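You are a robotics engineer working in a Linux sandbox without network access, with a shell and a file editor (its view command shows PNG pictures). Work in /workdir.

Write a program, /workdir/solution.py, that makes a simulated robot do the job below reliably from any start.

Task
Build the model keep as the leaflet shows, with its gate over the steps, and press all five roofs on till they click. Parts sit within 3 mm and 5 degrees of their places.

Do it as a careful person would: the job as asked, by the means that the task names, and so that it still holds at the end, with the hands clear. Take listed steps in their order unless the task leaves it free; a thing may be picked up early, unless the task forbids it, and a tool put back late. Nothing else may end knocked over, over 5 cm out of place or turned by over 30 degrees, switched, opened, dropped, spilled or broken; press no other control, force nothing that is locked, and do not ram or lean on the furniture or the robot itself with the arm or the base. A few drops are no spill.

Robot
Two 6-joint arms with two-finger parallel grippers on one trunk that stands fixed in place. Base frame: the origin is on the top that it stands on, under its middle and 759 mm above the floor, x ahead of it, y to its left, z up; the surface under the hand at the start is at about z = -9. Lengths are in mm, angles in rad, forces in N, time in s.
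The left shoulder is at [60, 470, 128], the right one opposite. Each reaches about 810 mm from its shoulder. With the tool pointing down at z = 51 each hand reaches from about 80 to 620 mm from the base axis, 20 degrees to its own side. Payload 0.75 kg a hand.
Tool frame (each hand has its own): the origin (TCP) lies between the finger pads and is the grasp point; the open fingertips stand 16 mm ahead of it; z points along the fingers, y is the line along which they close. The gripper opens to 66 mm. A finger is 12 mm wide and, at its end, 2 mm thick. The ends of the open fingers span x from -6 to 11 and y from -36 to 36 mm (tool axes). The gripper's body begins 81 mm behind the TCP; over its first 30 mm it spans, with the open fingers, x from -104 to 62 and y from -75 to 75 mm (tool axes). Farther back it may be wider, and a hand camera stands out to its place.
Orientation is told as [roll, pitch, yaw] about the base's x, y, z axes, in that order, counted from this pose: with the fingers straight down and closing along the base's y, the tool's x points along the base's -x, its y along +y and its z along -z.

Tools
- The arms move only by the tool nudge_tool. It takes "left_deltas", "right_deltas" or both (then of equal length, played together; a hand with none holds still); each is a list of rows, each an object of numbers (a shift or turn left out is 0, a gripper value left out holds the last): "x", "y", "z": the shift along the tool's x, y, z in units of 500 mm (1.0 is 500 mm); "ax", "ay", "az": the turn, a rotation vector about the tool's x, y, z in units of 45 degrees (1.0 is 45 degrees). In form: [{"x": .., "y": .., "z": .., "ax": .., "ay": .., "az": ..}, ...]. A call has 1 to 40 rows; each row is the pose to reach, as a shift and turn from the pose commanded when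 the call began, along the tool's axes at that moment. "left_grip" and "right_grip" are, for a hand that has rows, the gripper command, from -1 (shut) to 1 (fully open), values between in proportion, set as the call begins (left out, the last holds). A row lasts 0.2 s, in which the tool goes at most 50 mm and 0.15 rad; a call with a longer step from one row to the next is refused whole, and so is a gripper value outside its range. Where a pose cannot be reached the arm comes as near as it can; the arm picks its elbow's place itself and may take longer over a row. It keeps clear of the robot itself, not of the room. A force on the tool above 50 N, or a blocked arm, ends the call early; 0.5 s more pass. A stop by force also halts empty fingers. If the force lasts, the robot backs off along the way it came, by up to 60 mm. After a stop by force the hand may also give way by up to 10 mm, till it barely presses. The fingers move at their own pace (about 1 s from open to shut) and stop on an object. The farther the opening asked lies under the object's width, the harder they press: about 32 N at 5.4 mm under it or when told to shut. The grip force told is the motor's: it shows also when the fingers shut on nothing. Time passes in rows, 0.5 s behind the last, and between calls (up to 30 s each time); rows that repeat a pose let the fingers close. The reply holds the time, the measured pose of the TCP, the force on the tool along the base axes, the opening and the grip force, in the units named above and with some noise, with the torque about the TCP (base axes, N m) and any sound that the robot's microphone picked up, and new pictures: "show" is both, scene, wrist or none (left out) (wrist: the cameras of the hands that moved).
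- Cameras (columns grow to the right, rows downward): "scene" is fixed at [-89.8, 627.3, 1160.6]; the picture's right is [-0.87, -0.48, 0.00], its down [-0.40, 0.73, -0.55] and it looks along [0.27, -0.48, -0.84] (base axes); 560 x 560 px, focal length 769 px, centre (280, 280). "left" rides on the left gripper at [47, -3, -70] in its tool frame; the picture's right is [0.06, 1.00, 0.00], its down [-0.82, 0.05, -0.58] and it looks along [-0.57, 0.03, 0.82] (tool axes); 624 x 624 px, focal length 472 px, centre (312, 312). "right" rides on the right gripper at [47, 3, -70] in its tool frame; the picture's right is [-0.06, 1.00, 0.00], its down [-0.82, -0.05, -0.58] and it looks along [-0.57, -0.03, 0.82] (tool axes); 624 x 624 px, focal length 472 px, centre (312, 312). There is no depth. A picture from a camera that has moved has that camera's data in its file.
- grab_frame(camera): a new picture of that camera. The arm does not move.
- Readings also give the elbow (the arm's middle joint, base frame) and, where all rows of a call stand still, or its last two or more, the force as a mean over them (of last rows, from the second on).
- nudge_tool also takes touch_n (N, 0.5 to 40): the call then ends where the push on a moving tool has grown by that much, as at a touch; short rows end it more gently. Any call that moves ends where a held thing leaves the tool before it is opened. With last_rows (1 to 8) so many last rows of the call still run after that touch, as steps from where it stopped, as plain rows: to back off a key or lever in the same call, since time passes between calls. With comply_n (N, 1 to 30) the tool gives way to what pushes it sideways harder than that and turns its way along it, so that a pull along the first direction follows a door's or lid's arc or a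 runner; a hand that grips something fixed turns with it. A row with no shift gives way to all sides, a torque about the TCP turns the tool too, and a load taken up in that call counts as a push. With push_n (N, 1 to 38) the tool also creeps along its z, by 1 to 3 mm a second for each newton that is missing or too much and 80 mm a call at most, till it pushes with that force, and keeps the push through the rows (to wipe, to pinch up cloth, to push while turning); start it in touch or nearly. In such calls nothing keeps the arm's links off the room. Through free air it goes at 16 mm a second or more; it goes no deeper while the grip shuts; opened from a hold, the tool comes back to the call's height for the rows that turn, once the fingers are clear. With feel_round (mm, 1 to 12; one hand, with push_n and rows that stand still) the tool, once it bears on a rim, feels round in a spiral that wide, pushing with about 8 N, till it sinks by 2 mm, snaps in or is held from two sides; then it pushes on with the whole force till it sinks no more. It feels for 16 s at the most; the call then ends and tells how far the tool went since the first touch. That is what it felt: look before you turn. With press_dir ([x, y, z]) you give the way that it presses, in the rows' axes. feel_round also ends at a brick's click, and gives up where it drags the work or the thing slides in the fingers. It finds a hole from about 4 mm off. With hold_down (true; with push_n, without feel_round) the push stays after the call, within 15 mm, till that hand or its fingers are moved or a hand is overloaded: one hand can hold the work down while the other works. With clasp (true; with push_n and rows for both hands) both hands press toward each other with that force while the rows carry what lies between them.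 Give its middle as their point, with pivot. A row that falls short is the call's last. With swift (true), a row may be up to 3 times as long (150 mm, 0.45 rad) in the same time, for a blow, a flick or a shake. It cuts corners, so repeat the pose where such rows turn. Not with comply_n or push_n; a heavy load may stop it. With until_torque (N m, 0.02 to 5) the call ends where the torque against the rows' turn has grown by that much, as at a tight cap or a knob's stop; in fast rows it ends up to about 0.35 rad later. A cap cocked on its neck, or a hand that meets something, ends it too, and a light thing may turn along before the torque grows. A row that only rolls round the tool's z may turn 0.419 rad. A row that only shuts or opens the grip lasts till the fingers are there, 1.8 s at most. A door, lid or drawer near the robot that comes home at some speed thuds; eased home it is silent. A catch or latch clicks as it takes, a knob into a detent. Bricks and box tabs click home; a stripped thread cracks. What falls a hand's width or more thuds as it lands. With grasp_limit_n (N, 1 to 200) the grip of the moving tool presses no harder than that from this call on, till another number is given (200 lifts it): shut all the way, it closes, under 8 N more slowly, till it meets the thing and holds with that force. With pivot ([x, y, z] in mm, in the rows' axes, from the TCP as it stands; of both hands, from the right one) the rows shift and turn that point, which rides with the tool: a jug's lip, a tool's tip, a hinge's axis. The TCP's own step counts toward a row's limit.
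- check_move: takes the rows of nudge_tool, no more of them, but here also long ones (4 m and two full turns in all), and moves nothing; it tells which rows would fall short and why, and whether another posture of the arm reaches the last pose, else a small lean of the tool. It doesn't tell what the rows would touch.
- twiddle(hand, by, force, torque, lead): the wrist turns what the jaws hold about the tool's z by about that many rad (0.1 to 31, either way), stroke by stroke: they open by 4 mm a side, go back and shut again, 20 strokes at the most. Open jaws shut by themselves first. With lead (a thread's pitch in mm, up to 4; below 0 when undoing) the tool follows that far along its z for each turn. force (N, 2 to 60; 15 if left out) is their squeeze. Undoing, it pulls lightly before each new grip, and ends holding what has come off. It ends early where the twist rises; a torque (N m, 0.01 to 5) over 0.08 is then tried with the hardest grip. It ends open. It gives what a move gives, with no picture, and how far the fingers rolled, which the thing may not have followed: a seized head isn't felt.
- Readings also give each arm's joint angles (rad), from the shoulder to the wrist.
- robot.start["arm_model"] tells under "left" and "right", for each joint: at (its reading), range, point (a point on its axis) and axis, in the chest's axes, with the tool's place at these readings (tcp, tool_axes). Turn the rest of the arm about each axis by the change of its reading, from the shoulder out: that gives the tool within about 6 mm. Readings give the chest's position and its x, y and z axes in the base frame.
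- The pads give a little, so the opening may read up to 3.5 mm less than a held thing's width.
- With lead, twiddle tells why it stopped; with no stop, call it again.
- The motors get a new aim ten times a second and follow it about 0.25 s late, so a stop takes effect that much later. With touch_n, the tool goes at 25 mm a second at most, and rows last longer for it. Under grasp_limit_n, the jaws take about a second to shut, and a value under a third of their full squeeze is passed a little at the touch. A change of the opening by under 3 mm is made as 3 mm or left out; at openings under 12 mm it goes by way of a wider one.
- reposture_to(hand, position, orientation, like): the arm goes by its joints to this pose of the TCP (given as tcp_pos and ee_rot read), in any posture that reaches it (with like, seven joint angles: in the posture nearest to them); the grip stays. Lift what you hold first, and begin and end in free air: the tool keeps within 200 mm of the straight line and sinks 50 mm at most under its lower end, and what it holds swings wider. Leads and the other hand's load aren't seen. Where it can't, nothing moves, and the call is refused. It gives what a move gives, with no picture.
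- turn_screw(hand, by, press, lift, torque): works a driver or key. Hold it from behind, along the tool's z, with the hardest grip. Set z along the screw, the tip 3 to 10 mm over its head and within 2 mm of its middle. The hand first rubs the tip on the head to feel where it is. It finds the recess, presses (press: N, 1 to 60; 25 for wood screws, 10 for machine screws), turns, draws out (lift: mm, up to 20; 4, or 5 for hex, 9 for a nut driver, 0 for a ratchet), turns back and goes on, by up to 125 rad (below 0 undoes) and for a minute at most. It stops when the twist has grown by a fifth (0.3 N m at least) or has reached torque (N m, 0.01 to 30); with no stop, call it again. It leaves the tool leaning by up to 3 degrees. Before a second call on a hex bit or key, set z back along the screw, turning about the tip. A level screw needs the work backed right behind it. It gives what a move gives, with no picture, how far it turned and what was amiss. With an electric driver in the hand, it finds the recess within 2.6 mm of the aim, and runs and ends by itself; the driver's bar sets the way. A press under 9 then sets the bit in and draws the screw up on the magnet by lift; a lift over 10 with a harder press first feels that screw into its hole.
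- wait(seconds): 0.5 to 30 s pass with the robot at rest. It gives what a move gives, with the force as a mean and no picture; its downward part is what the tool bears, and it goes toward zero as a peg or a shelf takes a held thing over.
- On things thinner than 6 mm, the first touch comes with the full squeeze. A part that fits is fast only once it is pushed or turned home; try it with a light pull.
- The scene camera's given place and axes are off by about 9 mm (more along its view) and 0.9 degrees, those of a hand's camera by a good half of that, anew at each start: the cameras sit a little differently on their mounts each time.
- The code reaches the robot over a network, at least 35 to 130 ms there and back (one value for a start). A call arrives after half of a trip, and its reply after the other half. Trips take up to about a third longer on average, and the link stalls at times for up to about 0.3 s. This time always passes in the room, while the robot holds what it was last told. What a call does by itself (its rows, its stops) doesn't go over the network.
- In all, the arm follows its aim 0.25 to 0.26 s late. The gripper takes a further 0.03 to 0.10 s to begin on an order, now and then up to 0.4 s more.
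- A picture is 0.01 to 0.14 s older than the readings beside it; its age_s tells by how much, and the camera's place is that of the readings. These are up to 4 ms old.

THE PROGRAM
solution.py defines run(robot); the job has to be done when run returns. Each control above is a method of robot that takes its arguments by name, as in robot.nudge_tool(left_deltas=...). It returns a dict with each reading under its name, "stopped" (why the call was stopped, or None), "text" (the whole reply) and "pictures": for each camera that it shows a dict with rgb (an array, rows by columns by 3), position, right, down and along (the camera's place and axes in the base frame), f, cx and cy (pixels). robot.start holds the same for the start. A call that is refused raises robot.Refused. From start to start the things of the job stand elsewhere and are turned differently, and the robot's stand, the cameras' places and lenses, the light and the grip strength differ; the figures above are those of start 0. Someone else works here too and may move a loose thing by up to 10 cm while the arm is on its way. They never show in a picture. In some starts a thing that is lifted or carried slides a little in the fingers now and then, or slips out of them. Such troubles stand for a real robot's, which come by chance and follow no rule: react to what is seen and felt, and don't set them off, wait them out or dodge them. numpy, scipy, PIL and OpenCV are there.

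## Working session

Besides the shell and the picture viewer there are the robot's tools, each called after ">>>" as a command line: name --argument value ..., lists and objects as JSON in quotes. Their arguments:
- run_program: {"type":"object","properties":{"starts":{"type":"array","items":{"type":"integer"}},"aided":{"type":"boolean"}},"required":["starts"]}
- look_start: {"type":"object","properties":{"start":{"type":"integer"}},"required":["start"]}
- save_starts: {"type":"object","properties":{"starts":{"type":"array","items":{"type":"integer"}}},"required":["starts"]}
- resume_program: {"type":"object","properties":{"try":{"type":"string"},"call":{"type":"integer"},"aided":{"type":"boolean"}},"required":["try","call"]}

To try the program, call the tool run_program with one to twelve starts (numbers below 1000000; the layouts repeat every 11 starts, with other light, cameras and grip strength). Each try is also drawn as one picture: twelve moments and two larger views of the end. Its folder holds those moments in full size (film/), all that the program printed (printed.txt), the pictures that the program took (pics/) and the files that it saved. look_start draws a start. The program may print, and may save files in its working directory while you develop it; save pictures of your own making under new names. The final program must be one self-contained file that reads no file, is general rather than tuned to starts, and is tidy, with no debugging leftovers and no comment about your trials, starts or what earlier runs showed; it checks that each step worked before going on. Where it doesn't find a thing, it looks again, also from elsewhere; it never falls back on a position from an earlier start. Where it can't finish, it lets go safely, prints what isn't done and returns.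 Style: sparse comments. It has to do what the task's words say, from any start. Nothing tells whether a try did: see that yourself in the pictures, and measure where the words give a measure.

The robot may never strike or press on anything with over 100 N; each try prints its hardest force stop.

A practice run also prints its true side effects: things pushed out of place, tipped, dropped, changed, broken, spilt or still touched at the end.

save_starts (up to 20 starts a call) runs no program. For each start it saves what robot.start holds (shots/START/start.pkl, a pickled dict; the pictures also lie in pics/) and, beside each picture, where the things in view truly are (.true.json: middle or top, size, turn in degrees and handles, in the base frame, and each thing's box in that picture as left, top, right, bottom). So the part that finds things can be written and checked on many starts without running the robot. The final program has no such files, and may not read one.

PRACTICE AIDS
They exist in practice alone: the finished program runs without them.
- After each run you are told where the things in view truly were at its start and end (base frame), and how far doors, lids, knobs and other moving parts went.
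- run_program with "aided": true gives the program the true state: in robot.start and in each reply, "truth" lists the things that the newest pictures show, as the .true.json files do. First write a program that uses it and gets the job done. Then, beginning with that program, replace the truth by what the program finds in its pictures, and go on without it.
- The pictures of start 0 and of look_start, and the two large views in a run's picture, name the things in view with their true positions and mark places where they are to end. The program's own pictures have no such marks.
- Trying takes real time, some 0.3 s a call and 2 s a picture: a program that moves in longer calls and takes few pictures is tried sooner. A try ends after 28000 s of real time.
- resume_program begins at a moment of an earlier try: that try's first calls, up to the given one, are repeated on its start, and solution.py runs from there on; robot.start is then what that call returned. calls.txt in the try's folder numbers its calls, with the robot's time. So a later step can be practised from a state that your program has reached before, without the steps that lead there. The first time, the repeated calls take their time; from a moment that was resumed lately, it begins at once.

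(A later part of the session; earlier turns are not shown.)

```bash
cd /workdir && cat src/a_head.py src/b_shape.py src/c_kit.py
```

```text
"""Builds the model keep with two arms.

The arms calibrate themselves on the keep's base. Every part is found, and measured in the
hand, by fitting the edges of its solid model to the hand cameras' pictures. Model sizes are
in kit units (a base 180 wide); the kit's scale is measured at each start.
"""
import itertools
from dataclasses import dataclass
from functools import cached_property

import cv2
import numpy as np
from scipy.optimize import least_squares
from scipy.spatial import ConvexHull
from scipy.spatial.transform import Rotation

DEG = np.pi / 180
QUARTER = np.pi / 2
UP = np.array([0.0, 0.0, 1.0])


class Trouble(Exception):
    """A step did not work out."""


# ---------------------------------------------------------------- poses

def shift(x=0.0, y=0.0, z=0.0):
    T = np.eye(4)
    T[:3, 3] = x, y, z
    return T


def turn(axis, angle):
    T = np.eye(4)
    i, j = (axis + 1) % 3, (axis + 2) % 3
    T[i, i] = T[j, j] = np.cos(angle)
    T[j, i] = np.sin(angle)
    T[i, j] = -T[j, i]
    return T


def turn_x(angle):
    return turn(0, angle)


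def turn_y(angle):
    return turn(1, angle)


def turn_z(angle):
    return turn(2, angle)


def twist(v):
    """The pose given by a rotation vector and a shift."""
    T = shift(*v[3:])
    T[:3, :3] = cv2.Rodrigues(np.array(v[:3], float))[0]
    return T


def untwist(T):
    return np.r_[Rotation.from_matrix(T[:3, :3]).as_rotvec(), T[:3, 3]]


def inv(T):
    U = np.eye(4)
    U[:3, :3] = T[:3, :3].T
    U[:3, 3] = -T[:3, 3] @ T[:3, :3]
    return U


def carry(T, points):
    return np.asarray(points, float) @ T[:3, :3].T + T[:3, 3]


def unit(v):
    return v / (np.linalg.norm(v, axis=-1, keepdims=True) + 1e-12)


def yaw_of(T):
    return np.arctan2(T[1, 0] - T[0, 1], T[0, 0] + T[1, 1])


def wrap(angle, period=2 * np.pi):
    return (angle + period / 2) % period - period / 2


def spread(tilt=0.0, yaw=0.0, side=0.0, height=0.0):
    """How unsure a pose is, from degrees and millimetres along its own axes."""
    return np.r_[np.broadcast_to(tilt, 2) * DEG, yaw * DEG, np.broadcast_to(side, 2), height]


# ---------------------------------------------------------------- solid models

STEP, GROOVE = 0, 1
BLUE, STONE, RUDDY = (-2.0, -0.12), (-0.16, 0.17), (0.13, 3.0)  # log(red / green), against the courtyard's


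class Shape:
    """Convex solids, and the edges by which a camera recognises them."""

    def __init__(self, pitch=2.5):
        self.pitch = pitch
        self.frame = np.eye(4)
        self.marks = np.zeros((0, 10))  # point, tangent, brighter side (or zeros), kind
        self.spots = np.zeros((0, 5))  # point, range of tint
        self.hulls, self.planes, self.rounds = [], [], []

    def sides(self, count=4):
        """Repeats what is added in the loop round the upright axis."""
        outer = self.frame
        for k in range(count):
            self.frame = outer @ turn_z(2 * np.pi * k / count)
            yield k
        self.frame = outer

    def mirrored(self, *axes):
        outer = self.frame
        for signs in itertools.product((1, -1), repeat=len(axes)):
            flip = np.ones(4)
            flip[list(axes)] = signs
            self.frame = outer @ np.diag(flip)
            yield signs
        self.frame = outer

    def mark(self, points, tangents, bright, kind):
        R = self.frame[:3, :3]
        rows = np.zeros((len(points), 10))
        rows[:, :3] = carry(self.frame, points)
        rows[:, 3:6] = unit(tangents) @ R.T
        rows[:, 6:9] = np.asarray(bright, float) @ R.T
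        rows[:, 9] = kind
        self.marks = np.vstack([self.marks, rows])

    def edge(self, a, b, bright=(0, 0, 0), kind=STEP, pitch=None):
        a, b = np.array(a, float), np.array(b, float)
        count = max(1, round(np.linalg.norm(b - a) / (pitch or self.pitch)))
        at = (np.arange(count) + 0.6) / (count + 0.2)
        self.mark(a + at[:, None] * (b - a), b - a, bright, kind)

    def ring(self, radius, z, bright=0):
        count = max(12, round(2 * np.pi * radius / self.pitch))
        a = np.arange(count) * 2 * np.pi / count
        out = np.c_[np.cos(a), np.sin(a), 0 * a]
        self.mark(out * radius + UP * z, np.cross(UP, out), out * bright, STEP)

    def arch(self, x, y, radius, sill, spring, bright=0):
        for sign in (1, -1):
            self.edge((x, y + sign * radius, sill), (x, y + sign * radius, spring), (0, sign * bright, 0), pitch=2)
        a = np.linspace(0.15, np.pi - 0.15, int(3 + 1.2 * radius))
        out = np.c_[0 * a, np.cos(a), np.sin(a)]
        self.mark([x, y, spring] + radius * out, np.cross([1, 0, 0], out), out * bright, STEP)

    def paint(self, tint, xs, ys, zs):
        points = carry(self.frame, list(itertools.product(xs, ys, zs)))
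        self.spots = np.vstack([self.spots, np.c_[points, np.tile(tint, (len(points), 1))]])

    def solid(self, points):
        points = carry(self.frame, points)
        self.hulls.append(points)
        self.planes.append(np.unique(ConvexHull(points).equations.round(5), axis=0))

    def box(self, xs, ys, zs):
        self.solid(list(itertools.product(xs, ys, zs)))

    def taper(self, *levels):
        """A solid through rectangles, each given by its half sizes and its height."""
        self.solid([(i * x, j * y, z) for x, y, z in levels for i in (1, -1) for j in (1, -1)])

    def round(self, r0, z0, r1, z1):
        a = np.arange(16) * np.pi / 8
        self.solid([(r * np.cos(t), r * np.sin(t), z) for r, z in ((r0, z0), (r1, z1)) for t in a])
        self.rounds.append((r0, z0, r1, z1))

    def marks_from(self, eye):
        """The fixed edges, with the outlines of the round pieces as seen from the eye."""
        outline = Shape(self.pitch)
        for r0, z0, r1, z1 in self.rounds:
            cosine = (r0 + (r1 - r0) * (eye[2] - z0) / (z1 - z0)) / (np.hypot(*eye[:2]) + 1e-9)
            if abs(cosine) < 0.9:
                for sign in (1, -1):
                    t = np.arctan2(eye[1], eye[0]) + sign * np.arccos(cosine)
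                    out = np.array([np.cos(t), np.sin(t), 0])
                    outline.edge(out * r0 + UP * z0, out * r1 + UP * z1)
        return np.vstack([self.marks, outline.marks])

    def spots_from(self, eye):
        """The spots of known colour on the faces that are turned to the eye."""
        return self.spots[(unit(eye - self.spots[:, :3]) * self.spot_normals).sum(1) > 0.25]

    @cached_property
    def spot_normals(self):
        def face(point):
            faces = [planes[np.argmax(planes @ point)] for planes in self.planes]
            return min(faces, key=lambda plane: abs(plane @ point))[:3]

        return np.reshape([face(np.r_[spot[:3], 1]) for spot in self.spots], (-1, 3))

    def blocks(self, eye, points, margin):
        """Which lines of sight from the eye to the points pass through a solid."""
        hidden = np.zeros(len(points), bool)
        near = np.flatnonzero(pierces(self.bounds, eye, points, margin))
        if len(near):
            for planes in self.planes:
                hidden[near] |= pierces(planes, eye, points[near], margin)
        return hidden

    def distance(self, points, limit):
        """How near the points come to the solids, up to the limit; below 0 one is inside."""
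        points = points[(points @ self.bounds[:, :3].T + self.bounds[:, 3]).max(1) < limit]
        if not len(points):
            return limit
        return min([limit] + [(points @ p[:, :3].T + p[:, 3]).max(1).min() for p in self.planes])

    @cached_property
    def corners(self):
        return np.vstack(self.hulls)

    @cached_property
    def bounds(self):
        return np.c_[np.vstack([np.eye(3), -np.eye(3)]), np.r_[-self.corners.max(0), self.corners.min(0)]]

    @cached_property
    def cloud(self):
        """Points spread over the solids' faces."""
        points = []
        for hull in self.hulls:
            for triangle in hull[ConvexHull(hull).simplices]:
                n = int(np.ptp(triangle, axis=0).max() / (2 * self.pitch)) + 1
                points.append(np.array([(i, j, n - i - j) for i in range(n + 1) for j in range(n + 1 - i)]) @ triangle / n)
        points = np.vstack(points)
        return np.vstack([self.corners, points[np.unique(points // (4 * self.pitch), axis=0, return_index=True)[1]]])


def pierces(planes, eye, points, margin):
    start = planes[:, :3] @ eye + planes[:, 3] - margin
    slope = (points - eye) @ planes[:, :3].T + 1e-12
    at = -start / slope
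    enter = np.where(slope < 0, at, 0).max(1)
    leave = np.where(slope > 0, at, 1).min(1)
    return enter < leave


class Body:
    """A frame that rides on a parent frame, with or without a shape."""

    def __init__(self, name, shape=None, local=None, parent=None, scale=1.0):
        self.name, self.shape, self.parent, self.scale = name, shape, parent, scale
        self.local = np.eye(4) if local is None else local

    @property
    def pose(self):
        return self.local if self.parent is None else self.parent.pose @ self.local

    @property
    def at(self):
        return self.pose[:3, 3]

    def chain(self):
        return [self] + (self.parent.chain() if self.parent else [])

    def put(self, pose, parent=None):
        self.parent = parent
        self.local = pose if parent is None else inv(parent.pose) @ pose

    @property
    def corners(self):
        return self.outside(self.shape.corners)

    def distance(self, points, limit):
        return self.shape.distance(self.inside(points), limit / self.scale) * self.scale

    def inside(self, points):
        return carry(inv(self.pose), points) / self.scale

    def outside(self, points):
        return carry(self.pose, np.asarray(points, float) * self.scale)


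# ---------------------------------------------------------------- the kit

SOCKET_AT = 58.75
BASE_HEIGHT, TRAY_DEPTH = 20.7, 16.7  # the table and the trays' floors, below the base's top
TOWER_HEIGHT, TOWER_PEG = 83.7, 14.0
WALL_HEIGHT, DECK_HEIGHT, COLLAR_HEIGHT = 55.0, 5.2, 18.4
BEACON_HEIGHT, BEACON_PEG = 55.2, 11.3
STUD_HEIGHT, FERRULE_HEIGHT, FLAG_DEPTH = 7.6, 38.1, 21.5


def finger_shape(side):
    s = Shape(1.5)
    s.frame = np.diag([1.0, side, 1, 1])
    far, near, outer = (-1.6, -0.1, 15.9), (8.2, 0, 16.1), (8.2, 1.65, 16.1)
    s.edge(far, near, (0, -1, 0), pitch=0.8)
    s.edge(far, (-19.8, 5.0, -34.1), (0, -1, 0))
    s.edge(outer, (16.1, 19.7, -23.9), (1, 0, 0))
    s.solid([far, near, outer, (-1.6, 1.65, 15.9)] + list(itertools.product((-27.0, 22.1), (7.1, 33.3), [-54])))
    s.box((-27, 23), (12, 40), (-81, -42))
    return s


def palm_shape():
    s = Shape(4.0)
    s.box((-35, 35), (-75, 75), (-115, -81))
    s.box((-104, -35), (-28, 28), (-150, -81))
    s.box((38, 62), (-16, 16), (-100, -62))
    s.box((-40, 40), (-40, 40), (-230, -115))
    return s


def forearm_shape():
    s = Shape(8.0)
    s.taper((40, 40, -330), (40, 40, 25))
    return s


def base_shape():
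    s = Shape(3.5)
    s.taper((90, 90, -BASE_HEIGHT), (90, 90, 0))
    s.paint(STONE, (-36, -7, 22), (-36, -7, 22), [0])
    for k in s.sides():
        for _ in s.mirrored(1):
            s.edge((90, 22 if k == 2 else 0, 0), (90, 90, 0))
            for sign in (1, -1):
                x = SOCKET_AT + sign * 9.85
                s.edge((x, SOCKET_AT - 9, 0), (x, SOCKET_AT + 9, 0), (sign, 0, 0), pitch=2)
        for i, j in itertools.product(range(-3, 4), range(4)):
            s.edge((14.38 * i, 14.38 * j + 3, 0), (14.38 * i, 14.38 * j + 11, 0), kind=GROOVE)
    for _ in s.mirrored(1):
        s.edge((-89, 20.4, 0), (-61, 20.4, 0), (0, -1, 0))
    s.box((-107, -90), (-19, 19), (-BASE_HEIGHT, -15))
    return s


def add_stud(s, z):
    top, shoulder = z + STUD_HEIGHT, z + STUD_HEIGHT - 1.45
    s.round(4.69, z, 4.69, shoulder)
    s.ring(4.69, shoulder)
    s.ring(3.26, top)


def add_peg(s, half, length):
    end, shoulder = half - 1.9, 2.7 - length
    s.taper((half, half, 0), (half, half, shoulder), (end, end, -length))
    for _ in s.sides():
        s.edge((half, half, -1), (half, half, shoulder))
        s.edge((half, -half, shoulder), (half, half, shoulder))


def tower_shape():
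    s = Shape(2.0)
    top, cap = TOWER_HEIGHT, TOWER_HEIGHT - 5
    s.taper((11.38, 11.38, 0), (11.38, 11.38, top))
    for _ in s.mirrored(0, 1):
        s.solid([(x, y, z) for gap, z in ((3.6, 0), (3.6, cap), (5.4, top)) for x in (gap, 17.05) for y in (gap, 16.5)])
        s.edge((17.05, 16.5, 1), (17.05, 16.5, cap - 1), pitch=3)
        s.paint(STONE, [11], [11], [top])
    for k in s.sides():
        face, corner = (16.5, 17.05) if k % 2 else (17.05, 16.5)
        s.edge((11.38, -4, top), (11.38, 4, top))
        s.paint(STONE, [face], (-10, 10), (15, 45, 65))
        for _ in s.mirrored(1):
            s.edge((17.06, 5.4, top), (17.06, 17.06, top))
            s.edge((5.4, 5.4, top), (5.4, 17.06, top))
            s.edge((17.06, 3.2, cap), (17.06, 17.06, cap), (0, 0, 1), pitch=3)
            s.edge((face, 3.65, 1), (face, 3.65, cap), (0, 1, 0), pitch=5)
            s.edge((face, 3.65, 0.4), (face, corner, 0.4))
            for course in range(1, 8):
                s.edge((face, 5, 9.83 * course), (face, 15, 9.83 * course), kind=GROOVE, pitch=10)
    add_peg(s, 9.55, TOWER_PEG)
    add_stud(s, top)
    return s


def panel_shape(half, height):
    """Masonry with a tongue at each end."""
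    s = Shape(2.5)
    top = height - 0.55
    s.taper((half, 40.55, 0.5), (half, 40.55, top))
    s.taper((2.1, 45.2, 0), (2.91, 46.54, 3.3), (2.91, 46.54, height))
    for _ in s.mirrored(0, 1):
        s.edge((half, 0, top), (half, 40.55, top))
        s.edge((half, 0, 0.5), (half, 40.55, 0.5))
        s.edge((half, 40.55, 1), (half, 40.55, top), pitch=3.5)
        s.edge((2.91, 40.55, top), (half, 40.55, top), pitch=1.4)
        s.edge((2.91, 41, height), (2.91, 46.54, height), pitch=1.8)
        s.edge((0, 46.54, height), (2.91, 46.54, height), pitch=0.9)
        s.edge((2.91, 46.54, 3.3), (2.91, 46.54, height))
    return s


def wall_shape():
    s = panel_shape(6.43, WALL_HEIGHT)
    s.paint(STONE, [0], (-30, -10, 10, 30), [WALL_HEIGHT])
    for _ in s.mirrored(0, 1):
        s.arch(6.97, 18, 3.72, 25.5, 38.5, 1)
        s.edge((6.97, 14.3, 25.5), (6.97, 21.7, 25.5), (0, 0, -1), pitch=1.5)
        s.paint(STONE, [6.43], [6], (12, 20, 28))
    return s


def gate_shape():
    s = panel_shape(6.43, WALL_HEIGHT)
    s.paint(STONE, [0], (-30, -10, 10, 30), [WALL_HEIGHT])
    s.taper((7.4, 20, 0.5), (7.4, 20, 30), (7.4, 8, 43))
    for _ in s.mirrored(0):
        s.arch(7.6, 0, 15.2, 1, 23, 1)
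        s.paint(RUDDY, [7.6], (-6, 6), (12, 20, 28))
    return s


def battlement_shape():
    s = panel_shape(5.5, 12.3)
    for k in range(-2, 3):
        s.frame = shift(y=17.08 * k)
        s.taper((5.64, 5.17, 11.7), (5.64, 5.17, 20.7))
        s.paint(STONE, [0], [0], [20.7])
        for _ in s.mirrored(0):
            s.edge((5.64, -4.7, 20.7), (5.64, 4.7, 20.7), (-1, 0, 0))
            s.paint(STONE, [5.64], [0], (6, 16))
        for _ in s.mirrored(1):
            s.edge((-5.1, 5.17, 20.7), (5.1, 5.17, 20.7), (0, -1, 0))
        for _ in s.mirrored(0, 1):
            s.edge((5.64, 5.17, 12.8), (5.64, 5.17, 20.2))
    return s


def deck_shape():
    s = Shape(3.0)
    floor, top = DECK_HEIGHT, COLLAR_HEIGHT
    for x, y in ((65.84, 41.05), (41.05, 65.84)):
        s.taper((x - 1.7, y - 1.7, 0), (x, y, 1.7), (x, y, floor))
    for _ in s.sides():
        s.box((12.8, 20.95), (-20.95, 20.95), (floor, top))
        s.edge((20.95, -20.95, top), (20.95, 20.95, top), (-1, 0, 0), pitch=2)
        s.edge((12.8, -12.8, top), (12.8, 12.8, top), (1, 0, 0), pitch=1.5)
        s.edge((20.95, -20.95, floor), (20.95, 20.95, floor))
        s.edge((20.95, 20.95, floor), (20.95, 20.95, top))
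        s.paint(STONE, [17], (-8, 8), [top])
        s.paint(RUDDY, [48], (-20, 20), [floor])
        for z in (1.7, floor):
            s.edge((65.84, -41.05, z), (65.84, 41.05, z))
            for _ in s.mirrored(1):
                s.edge((41.05, 41.05, z), (65.84, 41.05, z))
    return s


def beacon_shape():
    s = Shape(2.0)
    top = BEACON_HEIGHT - 0.6
    s.taper((20.73, 20.56, 0.5), (20.73, 20.56, top))
    for k in s.sides():
        face, corner = (20.56, 20.73) if k % 2 else (20.73, 20.56)
        s.edge((face, -corner, top), (face, corner, top))
        s.edge((face, -corner, 0.5), (face, corner, 0.5))
        s.edge((face, corner, 0.5), (face, corner, top), pitch=3)
        s.arch(21.3, 0, 4.79, 23.7, 39.7)
        s.edge((21.3, -4.79, 23.7), (21.3, 4.79, 23.7))
        s.paint(STONE, [face], (-13, 13), (12, 40))
        s.paint(STONE, [12], [12], [top])
    add_peg(s, 12.5, BEACON_PEG)
    add_stud(s, BEACON_HEIGHT)
    return s


def roof_shape(radius=19.9, tip=0.75, height=36.2):
    s = Shape(2.0)
    s.round(radius, 0, radius, 9.55)
    s.round(radius, 9.55, tip, height)
    s.ring(radius, 0)
    s.ring(radius, 9.55)
    for _ in s.sides(8):
        s.paint(BLUE, [0.7 * radius + 0.3 * tip], [0], [0.7 * 9.55 + 0.3 * height])
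    return s


def small_roof_shape():
    s = roof_shape()
    s.ring(0.75, 36.2)
    return s


def big_roof_shape():
    s = roof_shape(26.6, 6.95, 34.4)
    s.round(6.45, 34.4, 6.45, FERRULE_HEIGHT)
    s.ring(6.45, FERRULE_HEIGHT)
    s.ring(6.45, 34.4)
    s.ring(4.39, FERRULE_HEIGHT, 1)
    return s


def flag_shape():
    s = Shape(1.5)
    s.round(2.33, 2, 2.33, 58.5)
    s.taper((1, 1, 0), (1, 1, 60))
    pennant = [(-2.5, 57.7), (-28.6, 50.2), (-28.6, 45.5), (-2.5, 38.1)]
    s.solid([(x, y, z) for x in (-1.48, 1.48) for y, z in pennant])
    s.paint(RUDDY, [0], [-15.5], [54.1])
    for _ in s.mirrored(0):
        s.paint(RUDDY, [1.48], (-8, -14, -20), [48])
        for a, b in zip(pennant, pennant[1:]):
            s.edge((1.48, *a), (1.48, *b))
    return s


def flag_stand_shape():
    s = Shape(1.5)
    s.round(10.4, -1.3, 10.4, 21.5)
    s.ring(10.4, -1.3)
    s.ring(10.4, 21.5, -1)
    return s


@dataclass(eq=False)
class Kind:
    """A sort of part.

    turns: in how many yaws it is the same (0 if round). foot: how far it reaches below its origin.
    pinches: (point, the hand's heading, width) at which it can be held. falls: ways to lie when not upright.
    """
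    name: str
    count: int
    shape: Shape
    turns: int
    foot: float
    pinches: list
    falls: tuple = ()


def all_round(heights, width, count):
    return [((0, 0, z), 2 * np.pi * k / count, width) for z in heights for k in range(count)]


def edgewise(spots, width):
    return [((0, y, z), yaw, width) for y, z in spots for yaw in (QUARTER, -QUARTER)]


ON_SIDE = (turn_y(QUARTER),)
TOWER = Kind('corner tower', 4, tower_shape(), 4, TOWER_PEG, all_round((46, 57, 68), 34.1, 4), ON_SIDE)
WALL = Kind('window wall', 3, wall_shape(), 2, 0, edgewise([(0, 30), (0, 41), (17, 41), (-17, 41)], 13.3), ON_SIDE)
GATE = Kind('gate wall', 1, gate_shape(), 2, 0, edgewise([(0, 30), (0, 40)], 17.2) + edgewise([(24, 44), (-24, 44)], 13.3), ON_SIDE)
BATTLEMENT = Kind('battlement', 4, battlement_shape(), 2, 0, edgewise([(0, 7), (17, 7), (-17, 7)], 11.3), ON_SIDE)
DECK = Kind('plank deck', 1, deck_shape(), 2, 0, all_round([10.5], 41.9, 4))
BEACON = Kind('beacon tower', 1, beacon_shape(), 4, BEACON_PEG, all_round((27, 40), 41.7, 4), ON_SIDE)
ROOF = Kind('small roof', 4, small_roof_shape(), 0, 0, all_round([5], 39.8, 24))
BIG_ROOF = Kind('big roof', 1, big_roof_shape(), 0, 0, all_round([5], 53.2, 24))
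FLAG = Kind('flag', 1, flag_shape(), 1, 1.3, edgewise([(0, 36), (0, 48)], 4.7))
FLAG_STAND = flag_stand_shape()
KINDS = TOWER, WALL, GATE, BATTLEMENT, DECK, BEACON, BIG_ROOF, ROOF, FLAG


class Part(Body):
    def __init__(self, kind, pose, scale):
        super().__init__(kind.name, kind.shape, pose, None, scale)
        self.kind = kind

    @property
    def upright(self):
        return self.pose[2, 2] > np.cos(8 * DEG)

    def holders(self):
        return [Body('flag stand', FLAG_STAND, None, self, self.scale)] if self.kind is FLAG and self.upright else []

    def doubt(self):
        tilt, height = (2 if self.kind is FLAG else 0.4, 0.7) if self.upright else (2, 2)
        return spread(tilt, 2 if self.kind.turns else 0, 2, height)
```

```bash
cd /workdir && cat src/d_vision.py
```

```text
# ---------------------------------------------------------------- vision

PEAKS = 4
EDGE_NOISE = 1.4  # px; neighbouring samples of one edge err together


class View:
    """One picture, with the camera and the hands' solids as they stood."""

    def __init__(self, picture, wrist, mount, blinds, cast=0.0):
        self.picture, self.rgb, self.cast = picture, picture['rgb'], cast
        self.image = cv2.GaussianBlur(self.rgb.astype(np.float32), (0, 0), 0.7)
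        self.focal = picture['f']
        self.centre = np.array([picture['cx'], picture['cy']]) - 0.5
        self.wrist, self.blinds = wrist, blinds
        self.camera = Body('camera', None, mount, wrist)

    def project(self, points):
        c = self.camera.inside(points)
        return c[..., :2] / np.maximum(c[..., 2:], 1.0) * self.focal + self.centre

    def sample(self, pixels, image=None):
        pixels = pixels.astype(np.float32)
        return cv2.remap(self.image if image is None else image, pixels[..., 0], pixels[..., 1],
                         cv2.INTER_LINEAR, borderMode=cv2.BORDER_REPLICATE)

    def tint(self, points):
        """The tint at each point, and whether its red is burnt out."""
        colour = self.sample(self.project(points)[None])[0] + 6
        return np.log(colour[:, 0] / colour[:, 1]) - self.cast, colour[:, 0] > 250

    def within(self, pixels, border=5):
        return ((pixels > border) & (pixels < 2 * self.centre - border)).all(-1)

    def sees(self, points, others, owner=None):
        eye = self.camera.at
        seen = self.within(self.project(points)) & (self.camera.inside(points)[:, 2] > 25)
        for other in ([] if owner in self.blinds else self.blinds) + list(others):
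            if not seen.any():
                break
            margin = 1.0 if other in self.blinds else -0.12
            seen[seen] = ~other.shape.blocks(other.inside(eye), other.inside(points[seen]), margin)
        return seen

    def marks(self, body, others):
        """The body's visible edge samples, in its own units."""
        marks = body.shape.marks_from(body.inside(self.camera.at))
        others = list(others) + ([] if body in others or body in self.blinds else [body])
        return marks[self.sees(body.outside(marks[:, :3]), others, body)]


class Trace:
    """A body's edge samples in a view, and the picture's edges found beside each."""

    def __init__(self, view, body, others):
        self.view, self.body = view, body
        marks = view.marks(body, others)
        R, eye = body.pose[:3, :3], view.camera.at
        points = body.outside(marks[:, :3])
        clear = np.linalg.norm(np.cross(marks[:, 3:6] @ R.T, unit(points - eye)), axis=1) > 0.15
        self.marks, self.points = marks[clear], points[clear]
        self.pixels = view.project(self.points)
        self.tangent = unit(view.project(self.points + 0.05 * self.marks[:, 3:6] @ R.T) - self.pixels)
        self.normal = self.tangent[:, ::-1] * [1, -1]
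        self.pull = np.stack([((view.project(self.points + 0.01 * axis) - self.pixels) * self.normal).sum(1) * 100
                              for axis in np.eye(3)], 1)  # px along the normal per mm
        facing = (unit(self.pull) * (self.marks[:, 6:9] @ R.T)).sum(1)
        self.polarity = np.sign(facing) * (np.abs(facing) > 0.15)

    def jacobian(self, free):
        columns = []
        for node, sigma in free.items():
            sign = (node in self.body.chain()) - (node in self.view.camera.chain())
            R = node.pose[:3, :3]
            columns.append(np.c_[np.cross(self.points - node.at, self.pull) @ R, self.pull @ R] * sigma * sign)
        return np.hstack(columns)

    def probe(self, reach):
        """Offsets (px) and strengths (0 to 1) of the best edges within reach of each sample."""
        steps = np.arange(-reach - 3, reach + 4.0)
        line = self.pixels[:, None] + steps[:, None] * self.normal[:, None]
        strips = np.array([self.view.sample(line + k * self.tangent[:, None]) for k in (-3, -1.5, 0, 1.5, 3)])
        profile = strips.mean(0)
        slopes = (strips[:, :, 3:-1] - strips[:, :, 1:-3]) / 2
        slope = slopes.mean(0)
        size = np.sqrt((slope ** 2).mean(2))
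        steady = size ** 2 / ((slopes ** 2).mean((0, 3)) + 1e-6)
        wrong = self.polarity[:, None] * slope[..., 1:].mean(2) < -0.3 * size
        grey = profile.mean(2)
        groove = (self.marks[:, 9] == GROOVE)[:, None]
        size = np.where(groove, (grey[:, 4:] + grey[:, :-4]) / 2 - grey[:, 2:-2], size)
        before, here, after = size[:, :-2], size[:, 1:-1], size[:, 2:]
        floor = 0.8 + 0.012 * grey[:, 3:-3]
        strength = here ** 2 / (here ** 2 + floor ** 2) * (0.75 + 0.25 * here / (np.abs(here) + 10))
        strength *= np.where(groove, 1, np.clip(1.6 * steady - 0.4, 0, 1) * np.where(wrong, 0.25, 1))[:, 1:-1]
        strength *= (here > before) & (here >= after) & (here > 0)
        offset = steps[3:-3] + 0.5 * (before - after) / np.minimum(before - 2 * here + after, -1e-6)
        best = np.argsort(-strength, axis=1)[:, :PEAKS + reach // 6]
        self.strength = np.take_along_axis(strength, best, 1)
        self.offset = np.clip(np.take_along_axis(offset, best, 1), -reach - 1, reach + 1)

    def support(self):
        slack = 0.9 + 0.12 * np.linalg.norm(self.pull, axis=1, keepdims=True)
        return (np.minimum(1, 2 * self.strength) * (np.abs(self.offset) < slack)).max(1)


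def align(J, offset, strength, prior, starts, widths):
    """The change of the free poses (in sigmas) that lays most samples on edges, and its information."""
    x = starts
    for width in widths:
        miss = offset - (x @ J.T)[..., None]
        vote = strength / (1 + (miss / width) ** 2) ** 2
        pick = vote.argmax(2)[..., None]
        vote = np.take_along_axis(vote, pick, 2)[..., 0]
        miss = np.take_along_axis(miss, pick, 2)[..., 0]
        weight = vote / max(EDGE_NOISE, width) ** 2
        information = (J.T * weight[:, None]) @ J + np.eye(len(prior))
        x = x + np.linalg.solve(information, ((weight * miss) @ J + prior - x)[..., None])[..., 0]
    best = np.argmax(0.35 * vote.sum(1) - 0.5 * ((x - prior) ** 2).sum(1))
    return x[best], information[best]


class Fit:
    """Moves the free frames, each within its spread, till the bodies' edges lie on the pictures'."""

    def __init__(self, views, bodies, free, others=(), tries=24):
        self.views, self.free = views, free
        origin = {node: node.local for node in free}
        total = np.zeros(6 * len(free))
        self.information = np.eye(len(total))
        self.others = others = [b for b in dict.fromkeys(list(others) + list(bodies)) if b.name != 'finger']
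        random = np.random.default_rng(0)
        for stage in range(4):
            self.traces = [Trace(view, body, others) for view in views for body in bodies
                           if body.name != 'finger' or body in view.blinds]
            self.traces = [t for t in self.traces if len(t.points)]
            if not self.traces:
                break
            J = np.vstack([t.jacobian(free) for t in self.traces])
            doubt = np.percentile(np.linalg.norm(J, axis=1), 80)
            reach = int(np.clip(3 * doubt, 4, (40, 8, 4, 4)[stage]))
            for t in self.traces:
                t.probe(reach)
            if stage == 3:
                break
            offset = np.vstack([t.offset for t in self.traces])
            strength = np.vstack([t.strength for t in self.traces])
            starts, widths = np.zeros((1, len(total))), [2, 1.5, 1.2, 1.2]
            if stage < 2:
                some = slice(None, None, 1 + len(J) // 700)
                draws = random.normal(size=(25 * tries, len(total))) * min(1.1, reach / (2.5 * doubt + 1e-9))
                draws *= random.uniform(0.3, 1.2, (len(draws), 1))
                miss = (offset[some] - (draws @ J[some].T)[..., None]).astype(np.float32) / (1.5 + reach / 8)
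                score = (strength[some] / (1 + miss ** 2)).max(2).sum(1)
                starts = np.vstack([starts, draws[np.argsort(-score)[:tries]]])
                widths = np.geomspace(2 + reach / 4, 1.5, 10)
            change, self.information = align(J, offset, strength, -total, starts, widths)
            total += change
            for k, (node, sigma) in enumerate(free.items()):
                node.local = node.local @ twist(change[6 * k:6 * k + 6] * sigma)
        self.origin, self.result = origin, {node: node.local for node in free}

    def undo(self):
        for node, local in self.origin.items():
            node.local = local

    def redo(self):
        for node, local in self.result.items():
            node.local = local

    def count(self, *bodies):
        return sum(len(t.points) for t in self.traces if t.body in bodies)

    def match(self, *bodies):
        """The share of the bodies' visible edge samples that lie on an edge of the picture."""
        found = sum(t.support().sum() for t in self.traces if t.body in bodies)
        return found / max(self.count(*bodies), 12)

    def likeness(self, body):
        """The match of the body's edges, lessened where its colours are wrong."""
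        agree = []
        for view in self.views:
            spots = body.shape.spots_from(body.inside(view.camera.at))
            spots = spots[view.sees(body.outside(spots[:, :3]), self.others)]
            if len(spots):
                tint, burnt = view.tint(body.outside(spots[:, :3]))
                agree += list((tint > spots[:, 3] - 0.2 * burnt) & (tint < spots[:, 4]))
        return float(self.match(body)) * min(1, 1.1 * (int(sum(agree)) + 1) / (len(agree) + 1))

    def covariance(self, node):
        k = 6 * list(self.free).index(node)
        return np.linalg.inv(self.information)[k:k + 6, k:k + 6] * np.outer(self.free[node], self.free[node])


def roughness(views, deck, yaw):
    """How much the deck's brightness changes along that heading: most across the planks."""
    steps = np.arange(-38, 38, 1.3)
    points = np.array([(x, y, DECK_HEIGHT) for x in steps for y in steps if max(abs(x), abs(y)) > 24])
    here, there = deck.outside(points), deck.outside(points + turn_z(yaw)[:3, 0] * 1.5)
    changes = [np.ptp(view.sample(view.project(np.array([here, there]))), axis=0)[view.sees(here, [deck])]
               for view in views]
    return np.vstack(changes).sum()


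class Plan:
    """A view laid flat on level planes, in which the level edges of a model are sought."""

    CELL, BINS = 1.25, 24

    def __init__(self, view, centre, radius, blind=()):
        self.view = view
        self.half = int(radius / self.CELL)
        steps = np.arange(-self.half, self.half + 1) * self.CELL
        self.grid = np.stack(np.meshgrid(centre[0] + steps, centre[1] + steps, 0.0, indexing='ij'), -1)[:, :, 0]
        self.open = np.ones(view.rgb.shape[:2], np.float32)
        for body in view.blinds + list(blind):
            for hull in map(body.outside, body.shape.hulls):
                if view.camera.inside(hull)[:, 2].min() > 5:
                    cv2.fillConvexPoly(self.open, cv2.convexHull(view.project(hull).astype(np.int32)), 0)
        self.open = cv2.erode(self.open, np.ones((9, 9)), borderValue=0)
        self.levels, self.maps = {}, {}

    def level(self, z):
        if z not in self.levels:
            pixels = self.view.project(self.grid + UP * z)
            zoom = np.linalg.norm(pixels[self.half, self.half] - pixels[self.half + 1, self.half + 1])
            flat = self.view.sample(pixels, cv2.GaussianBlur(self.view.image, (0, 0), np.clip(zoom / 4, 0.3, 2)))
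            flat = np.log(flat + 25)
            gx, gy = cv2.Sobel(flat, -1, 0, 1) / 8, cv2.Sobel(flat, -1, 1, 0) / 8
            self.levels[z] = ((gx * gx).mean(2), (gx * gy).mean(2), (gy * gy).mean(2),
                              gx[..., 1:].mean(2), gy[..., 1:].mean(2), self.view.sample(pixels, self.open) > 0.5)
        return self.levels[z]

    def response(self, z, direction, signed):
        key = z, direction if signed else direction % (self.BINS // 2), signed
        if key not in self.maps:
            xx, xy, yy, gx, gy, seen = self.level(z)
            c, s = (float(f(direction * 2 * np.pi / self.BINS)) for f in (np.cos, np.sin))
            power = np.maximum(c * c * xx + 2 * c * s * xy + s * s * yy, 0)
            size = np.sqrt(power)
            value = size / (size + 0.025) * (power / (xx + yy + 1e-9)) ** 3
            if signed:
                value *= c * gx + s * gy > -0.3 * size
            value = 0.5 * (value + cv2.dilate(value, np.ones((3, 3))))
            self.maps[key] = (32 * np.where(seen, value, 0.3)).astype(np.uint8)
        return self.maps[key]


def search(views, body, riders, radius, yaws, count=4, blind=()):
    """The likeliest poses of a body, with what rides on it, slid and turned on its support."""
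    start, bodies = body.pose, [body] + list(riders)
    size = max(np.hypot(*(b.corners - body.at)[:, :2].T).max() for b in bodies)
    plans = [Plan(view, body.at, radius + size + 4, blind) for view in views]
    half = int(radius / Plan.CELL)
    scores = np.zeros((len(yaws), 2 * half + 1, 2 * half + 1), np.float32)
    poses = [shift(*body.at) @ turn_z(yaw) @ shift(*-body.at) @ start for yaw in yaws]
    for score, pose in zip(scores, poses):
        body.put(pose, body.parent)
        used, total = 0, np.zeros(score.shape, np.uint16)
        for plan, part in itertools.product(plans, bodies):
            marks, R = part.shape.marks_from(part.inside(plan.view.camera.at)), part.pose[:3, :3]
            marks = marks[(np.abs(marks[:, 3:6] @ R[2]) < 0.3) & (marks[:, 9] == STEP)]
            marks = marks[::1 + len(marks) * len(bodies) // int(60 + 4 * size)]
            for other in bodies:
                eye = other.inside(plan.view.camera.at)
                marks = marks[~other.shape.blocks(eye, other.inside(part.outside(marks[:, :3])), -0.12)]
            points, normal = part.outside(marks[:, :3]), np.cross(marks[:, 3:6] @ R.T, UP)
            facing = (normal * (marks[:, 6:9] @ R.T)).sum(1)
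            angle = np.arctan2(normal[:, 1], normal[:, 0]) + np.pi * (facing < 0)
            bins = np.round(angle / (2 * np.pi) * Plan.BINS).astype(int) % Plan.BINS
            cells = np.round((points - body.at)[:, :2] / Plan.CELL).astype(int) + plan.half - half
            for (i, j), z, direction, sign in zip(cells, np.round(points[:, 2] / 1.5) * 1.5, bins, facing):
                total += plan.response(z, direction, abs(sign) > 0.5)[i:i + 2 * half + 1, j:j + 2 * half + 1]
            used += len(cells)
        score[:] = total / (32 * max(used, 1))
    body.put(start, body.parent)
    best, found = scores.max(0), []
    for _ in range(count):
        i, j = np.unravel_index(best.argmax(), best.shape)
        found.append((best[i, j], shift((i - half) * Plan.CELL, (j - half) * Plan.CELL) @ poses[scores[:, i, j].argmax()]))
        cv2.circle(best, (int(j), int(i)), 6, 0, -1)
    return found
```

```bash
cd /workdir && cat src/e_arm.py src/f_cal.py
```

```text
# ---------------------------------------------------------------- arms

UPPER_ARM, ELBOW_BEND = np.hypot(300, 59.55), np.arctan2(59.55, 300)
FOREARM, HAND = 300.0, 199.7
LOWEST = np.array([-3.0, -1.7, 0.40, -2.0, 0.25, -2.95])
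HIGHEST = np.array([3.0, 1.17, 3.0, 2.0, 2.14, 2.95])
FULL_OPENING = 66.0
DOWN = np.diag([-1.0, 1, -1, 1])
LENS = np.array([47.0, 0, -70])
PAD = np.array([3.3, 0, 14.0])
FINGERS, PALM, SLEEVE = {k: finger_shape(k) for k in (1, -1)}, palm_shape(), forearm_shape()


def heading(yaw, lean=0.0):
    """The hand pointing down, its fingers leant toward the way that its camera looks."""
    return turn_z(yaw) @ turn_y(-lean) @ DOWN


class Hand:
    """An arm, driven by true tool poses: its joint errors, sag and friction are allowed for."""

    def __init__(self, robot, side):
        self.robot, self.side = robot, side
        self.sign = 1 if side == 'left' else -1
        self.shoulder = np.add(robot.start['arm_model'][side]['point'][1], robot.start['chest position'])
        self.errors = np.zeros(8)  # six joint offsets, and the give of shoulder and elbow
        self.pinch = Body('pinch')
        self.held = self.other = None
        self.casts = []
        self.read(robot.start)
        picture = robot.start['pictures'][side]
        camera = shift(*picture['position'])
        camera[:3, :3] = np.array([picture['right'], picture['down'], picture['along']]).T
        self.mount = self.given_mount = twist(untwist(inv(self.forward(self.q)) @ camera))
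        self.aim, self.astray, self.snapped = None, True, False

    def forward(self, q):
        return (shift(*self.shoulder) @ turn_z(q[0]) @ turn_y(q[1] + ELBOW_BEND) @ shift(z=UPPER_ARM)
                @ turn_y(q[2] - ELBOW_BEND) @ shift(z=FOREARM) @ turn_z(q[3]) @ turn_y(q[4]) @ turn_z(q[5])
                @ shift(z=HAND))

    def inverse(self, T):
        w = T[:3, 3] - T[:3, 2] * HAND - self.shoulder
        bend = np.arccos(np.clip((w @ w - UPPER_ARM ** 2 - FOREARM ** 2) / (2 * UPPER_ARM * FOREARM), -1, 1))
        rise = (np.arctan2(np.hypot(w[0], w[1]), w[2])
                - np.arctan2(FOREARM * np.sin(bend), UPPER_ARM + FOREARM * np.cos(bend)))
        waist = np.arctan2(w[1], w[0])
        M = (turn_z(waist) @ turn_y(rise + bend)).T @ T
        return np.array([waist, rise - ELBOW_BEND, bend + ELBOW_BEND, np.arctan2(M[1, 2], M[0, 2]),
                         np.arccos(np.clip(M[2, 2], -1, 1)), np.arctan2(M[2, 1], -M[2, 0])])

    def jacobian(self, q):
        """Turn and shift of the tool, along the room's axes, for each joint."""
        T = self.forward(q)
        local = np.array([untwist(inv(T) @ self.forward(q + 1e-5 * e)) / 1e-5 for e in np.eye(6)]).T
        return np.vstack([T[:3, :3] @ local[:3], T[:3, :3] @ local[3:]])

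    @staticmethod
    def slack(q, errors):
        return errors[:6] + [0, errors[6] * np.sin(q[1] + ELBOW_BEND), errors[7] * np.sin(q[1] + q[2]), 0, 0, 0]

    def true_pose(self, q, errors=None):
        return self.forward(q + self.slack(q, self.errors if errors is None else errors))

    def joints(self, pose):
        q = self.inverse(pose)
        return q - self.slack(q, self.errors)

    def room(self, pose):
        """How far (rad) the nearest joint is from its end; below 0 the pose is out of reach."""
        q = self.joints(pose)
        return min((q - LOWEST).min(), (HIGHEST - q).min())

    @staticmethod
    def sag(q):
        upper, fore = np.sin(q[1] + ELBOW_BEND), np.sin(q[1] + q[2])
        hand = fore * np.cos(q[4]) + np.cos(q[1] + q[2]) * np.sin(q[4]) * np.cos(q[3])
        return np.array([0, 19 * upper + 10 * fore + 4 * hand, 9.5 * fore + 2 * hand, -9 * np.sin(q[3]), 5 * hand, 0]) / 1e3

    @staticmethod
    def friction(q):
        return np.array([5, 8 + 5 * np.sin(q[1] + ELBOW_BEND), 7.5, 2.5, 2.5, 5.3]) / 1e3

    def read(self, reply):
        self.reply = reply
        self.opening = reply[f'{self.side}_gripper_width']
        q = np.array(reply[f'{self.side}_joint angles'])[[0, 1, 3, 4, 5, 6]]
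        q[[0, 3, 5]] *= -self.sign
        J = self.jacobian(q)[3:]
        gap = reply[f'{self.side}_tcp_pos'] - self.forward(q)[:3, 3]
        self.q = q + J.T @ np.linalg.solve(J @ J.T + np.eye(3) * 560 ** 2, gap)  # undoes some of the rounding
        self.pose = self.true_pose(self.q)
        self.wrist = self.pinch.parent = Body('wrist', None, self.pose)

    def solids(self, wrist=None):
        wrist = wrist or self.wrist
        fingers = [Body('finger', shape, shift(y=k * self.opening / 2), wrist) for k, shape in FINGERS.items()]
        q = self.inverse(wrist.pose)
        forearm = inv(turn_y(q[4]) @ turn_z(q[5]) @ shift(z=HAND))
        return fingers + [Body('palm', PALM, None, wrist), Body('forearm', SLEEVE, forearm, wrist)]

    def cloud(self, opening):
        return np.vstack([shape.cloud + [0, k * opening / 2, 0] for k, shape in FINGERS.items()] + [PALM.cloud])

    def look(self):
        picture = self.robot.grab_frame(camera=self.side)['pictures'][self.side]
        self.wrist.local = self.pose
        return View(picture, self.wrist, self.mount, self.solids()[:2] + self.other.solids(), np.median(self.casts or [0]))

    def reset(self, pose):
        """Goes to a pose given outright, so that what the motors aim at is known."""
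        q = self.joints(pose)
        aim = self.forward(q - self.sag(q))
        angles = Rotation.from_matrix(aim[:3, :3] @ DOWN[:3, :3]).as_euler('xyz')
        q[[0, 3, 5]] *= -self.sign
        self.read(self.robot.reposture_to(hand=self.side, position=aim[:3, 3].tolist(), orientation=angles.tolist(),
                                          like=np.insert(q, 2, 0).tolist()))
        self.aim, self.astray = aim, False

    def send(self, aims, opening=None, **options):
        """Has the motors aim at these joint angles one after the other."""
        poses = [self.aim]
        for pose in [self.forward(q) for q in aims] or [self.aim]:
            last = poses[-1]
            step = untwist(inv(last) @ pose)
            count = int(max(np.linalg.norm(step[:3]) / 0.14, np.linalg.norm(step[3:]) / 45)) + 1
            poses += [last @ twist(step * (k + 1) / count) for k in range(count)]
        if opening is not None:
            options[f'{self.side}_grip'] = float(np.clip(2 * opening / FULL_OPENING - 1, -1, 1))
        for first in range(1, len(poses), 40):
            batch = poses[first:first + 40]
            steps = [untwist(inv(self.aim) @ pose) / np.repeat([np.pi / 4, 500], 3) for pose in batch]
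            rows = [dict(zip(('ax', 'ay', 'az', 'x', 'y', 'z'), step.tolist())) for step in steps]
            self.read(self.robot.nudge_tool(**{f'{self.side}_deltas': rows}, **options))
            self.aim = batch[-1]
            self.snapped |= any(sound in self.reply['text'].partition('heard:')[2] for sound in ('snap', 'click'))
            if self.reply['stopped'] or 'out of reach' in self.reply['text']:
                self.aim, self.astray = self.forward(self.q), True
                raise Trouble(self.reply['stopped'] or 'a pose was out of reach')

    def way(self, start, end, stride):
        """Poses from start to end: straight for a lift or a short step, else as the joints go."""
        step = untwist(inv(start) @ end)
        first, last = self.inverse(start), self.inverse(end)
        count = int(max(np.abs(last - first).max() / 0.09, np.linalg.norm(step[3:]) / stride)) + 1
        at = np.arange(1, count + 1) / count
        at -= 0.35 * np.sin(2 * np.pi * at) / (2 * np.pi)
        if np.linalg.norm(step[:3]) < 0.2 and np.hypot(*(end - start)[:2, 3]) < 60:
            return [start @ twist(step * t) for t in at]
        return [self.forward(first + t * (last - first)) for t in at]

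    def move(self, *stations, stride=28.0, opening=None):
        aims, pose, before = [], self.pose, self.q
        for station in stations:
            aims += aims[-1:]
            for pose in self.way(pose, station, stride):
                if self.room(pose) < min(0, self.room(self.pose)) - 0.04:
                    raise Trouble('the way is out of reach')
                q = self.joints(pose)
                aims.append(q - self.sag(q) + self.friction(q) * np.tanh((q - before) / 0.002))
                before = q
        self.send(aims, opening)

    def settle(self, pose, stride=6.0, within=1.0):
        for _ in range(4):
            self.move(pose, stride=stride)
            if np.linalg.norm((self.pose - pose)[:3, 3] * [1, 1, 0.7]) < within:
                break

    def grip(self, opening, **options):
        self.send([], opening, **options)


# ---------------------------------------------------------------- calibration

# Where each hand looks at the base from: heading, lean, roll (degrees) and distance.
VIEWPOINTS = [(55, -15, 0, 300), (0, -15, 0, 250), (-40, 0, -12, 230), (10, 20, 0, 220), (60, 30, 0, 260),
              (60, -20, 0, 190), (100, 10, -10, 220), (150, -10, 10, 230), (60, 0, 15, 200)]


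def gaze(point, yaw, lean, distance, low=0.3):
    """The tool pose whose camera has the point at that distance, clear of the fingers."""
    T = heading(yaw, lean)
    off_axis = 35 * DEG - low
    T[:3, 3] = point - T[:3, :3] @ (LENS + distance * np.array([-np.sin(off_axis), 0, np.cos(off_axis)]))
    return T


def rest_pose(hand):
    return shift(260, 300 * hand.sign, 215) @ heading(-0.5 * hand.sign)


def within_reach(hand, pose):
    for _ in range(60):
        if hand.room(pose) > 0.1:
            break
        pose = shift(*6 * unit((rest_pose(hand) - pose)[:3, 3])) @ pose
    return pose


def measure_mount(hand, views):
    """The camera's pose on the hand and its covariance, from the fingers in the pictures."""
    mount = Body('mount', None, hand.given_mount)
    views = [View(view.picture, mount, np.eye(4), [Body('finger', f.shape, f.local) for f in view.blinds[:2]])
             for view in views]
    fingers = [finger for view in views for finger in view.blinds]
    best = (-1,)
    for dx, dy in itertools.product((0, 7, -7), repeat=2):
        mount.local = hand.given_mount @ shift(dx, dy)
        fit = Fit(views, fingers, {mount: spread(0.5, 0.5, 4, 4)})
        if fit.match(*fingers) > best[0]:
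            best = fit.match(*fingers), mount.local, fit.covariance(mount)
        if best[0] > 0.9:
            break
    return best[1:]


def sight_base(view, base, radius, turn_by):
    """The base's pose and its covariance as one picture shows it, or None."""
    start, best = base.local, (0.6,)
    for _, pose in search([view], base, [], radius, np.arange(-turn_by, turn_by + 1, 2) * DEG, 2):
        base.local = pose
        fit = Fit([view], [base], {base: spread(2, 1.5, 3, 7)})
        if fit.match(base) > best[0] and fit.count(base) > 150:
            best = fit.match(base), base.local, fit.covariance(base)
        if best[0] > 0.75:
            break
    base.local = start
    return best[1:] or None


def adjust(hands, base, sightings, mounts):
    """Finds joint errors, camera mounts, the kit's scale and the base's pose; returns each sighting's miss.

    A sighting is (hand, joint angles, the base's pose in the camera in kit units, its covariance).
    """
    arm_doubt = np.r_[0.02, 0.01, 0.02, 0.035, 0.035, 0.035, 0.004, 0.004, spread(0.5, 0.5, 5, 5)]
    floor = np.diag(spread(0.06, 0.04, 0.25, 0.25) ** 2)
    whiten = [np.linalg.cholesky(np.linalg.inv(s[3] + floor)).T for s in sightings]

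    def unpack(x):
        values = x[5:].reshape(2, -1) * arm_doubt
        arms = {hand: (v[:8], hand.given_mount @ twist(v[8:])) for hand, v in zip(hands, values)}
        return shift(*x[:3]) @ turn_z(x[3] / 100), x[4] / 100, arms

    def misses(x):
        place, scale, arms = unpack(x)
        rows = []
        for (hand, q, seen, _), W in zip(sightings, whiten):
            seen = seen.copy()
            seen[:3, 3] *= scale
            rows.append(W @ untwist(inv(place) @ hand.true_pose(q, arms[hand][0]) @ arms[hand][1] @ seen))
        for hand, (mount, covariance) in mounts.items():
            W = np.linalg.cholesky(np.linalg.inv(covariance + np.diag(spread(0.1, 0.1, 0.2, 0.3) ** 2))).T
            rows.append(W @ untwist(inv(mount) @ arms[hand][1]))
        return np.concatenate(rows + [x[5:], [(x[4] - 104) / 5]])

    guess = np.r_[base.at, yaw_of(base.pose) * 100, base.scale * 100, np.zeros(28)]
    result = least_squares(misses, guess, loss='soft_l1', f_scale=2, max_nfev=15)
    base.local, base.scale, arms = unpack(result.x)
    for hand in hands:
        hand.errors, hand.mount = arms[hand]
        hand.read(hand.reply)
    return np.linalg.norm(result.fun[:6 * len(sightings)].reshape(-1, 6), axis=1)


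def calibrate(hands, base):
    """Has both hands look at the base from all round; returns each sighting's miss."""
    sightings, mounts, misses = [], {}, np.zeros(0)
    for hand in hands:
        views = []
        for yaw, lean, roll, distance in VIEWPOINTS:
            pose = (shift(*base.at) @ turn_z(-hand.sign * yaw * DEG) @ turn_x(-hand.sign * roll * DEG)
                    @ gaze(np.zeros(3), 0, lean * DEG, distance, 0.2))
            hand.move(within_reach(hand, pose), opening=25 if len(views) == 1 else FULL_OPENING)
            view = hand.look()
            views.append(view)
            if len(views) == 3:
                mounts[hand] = measure_mount(hand, views)
            seen = sightings and sight_base(view, base, 25, 6) or sight_base(view, base, 130, 50)
            if seen:
                base.local = shift(*seen[0][:3, 3]) @ turn_z(yaw_of(seen[0]))
                paving = base.outside(base.shape.spots[:, :3])
                hand.casts += list(view.tint(paving)[0][view.sees(paving, [])] + view.cast)
                relative = inv(view.camera.pose) @ seen[0]
                relative[:3, 3] /= base.scale
                sightings.append((hand, hand.q, relative, seen[1]))
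                misses = adjust(hands, base, sightings, mounts)
        hand.move(rest_pose(hand))
    return misses
```

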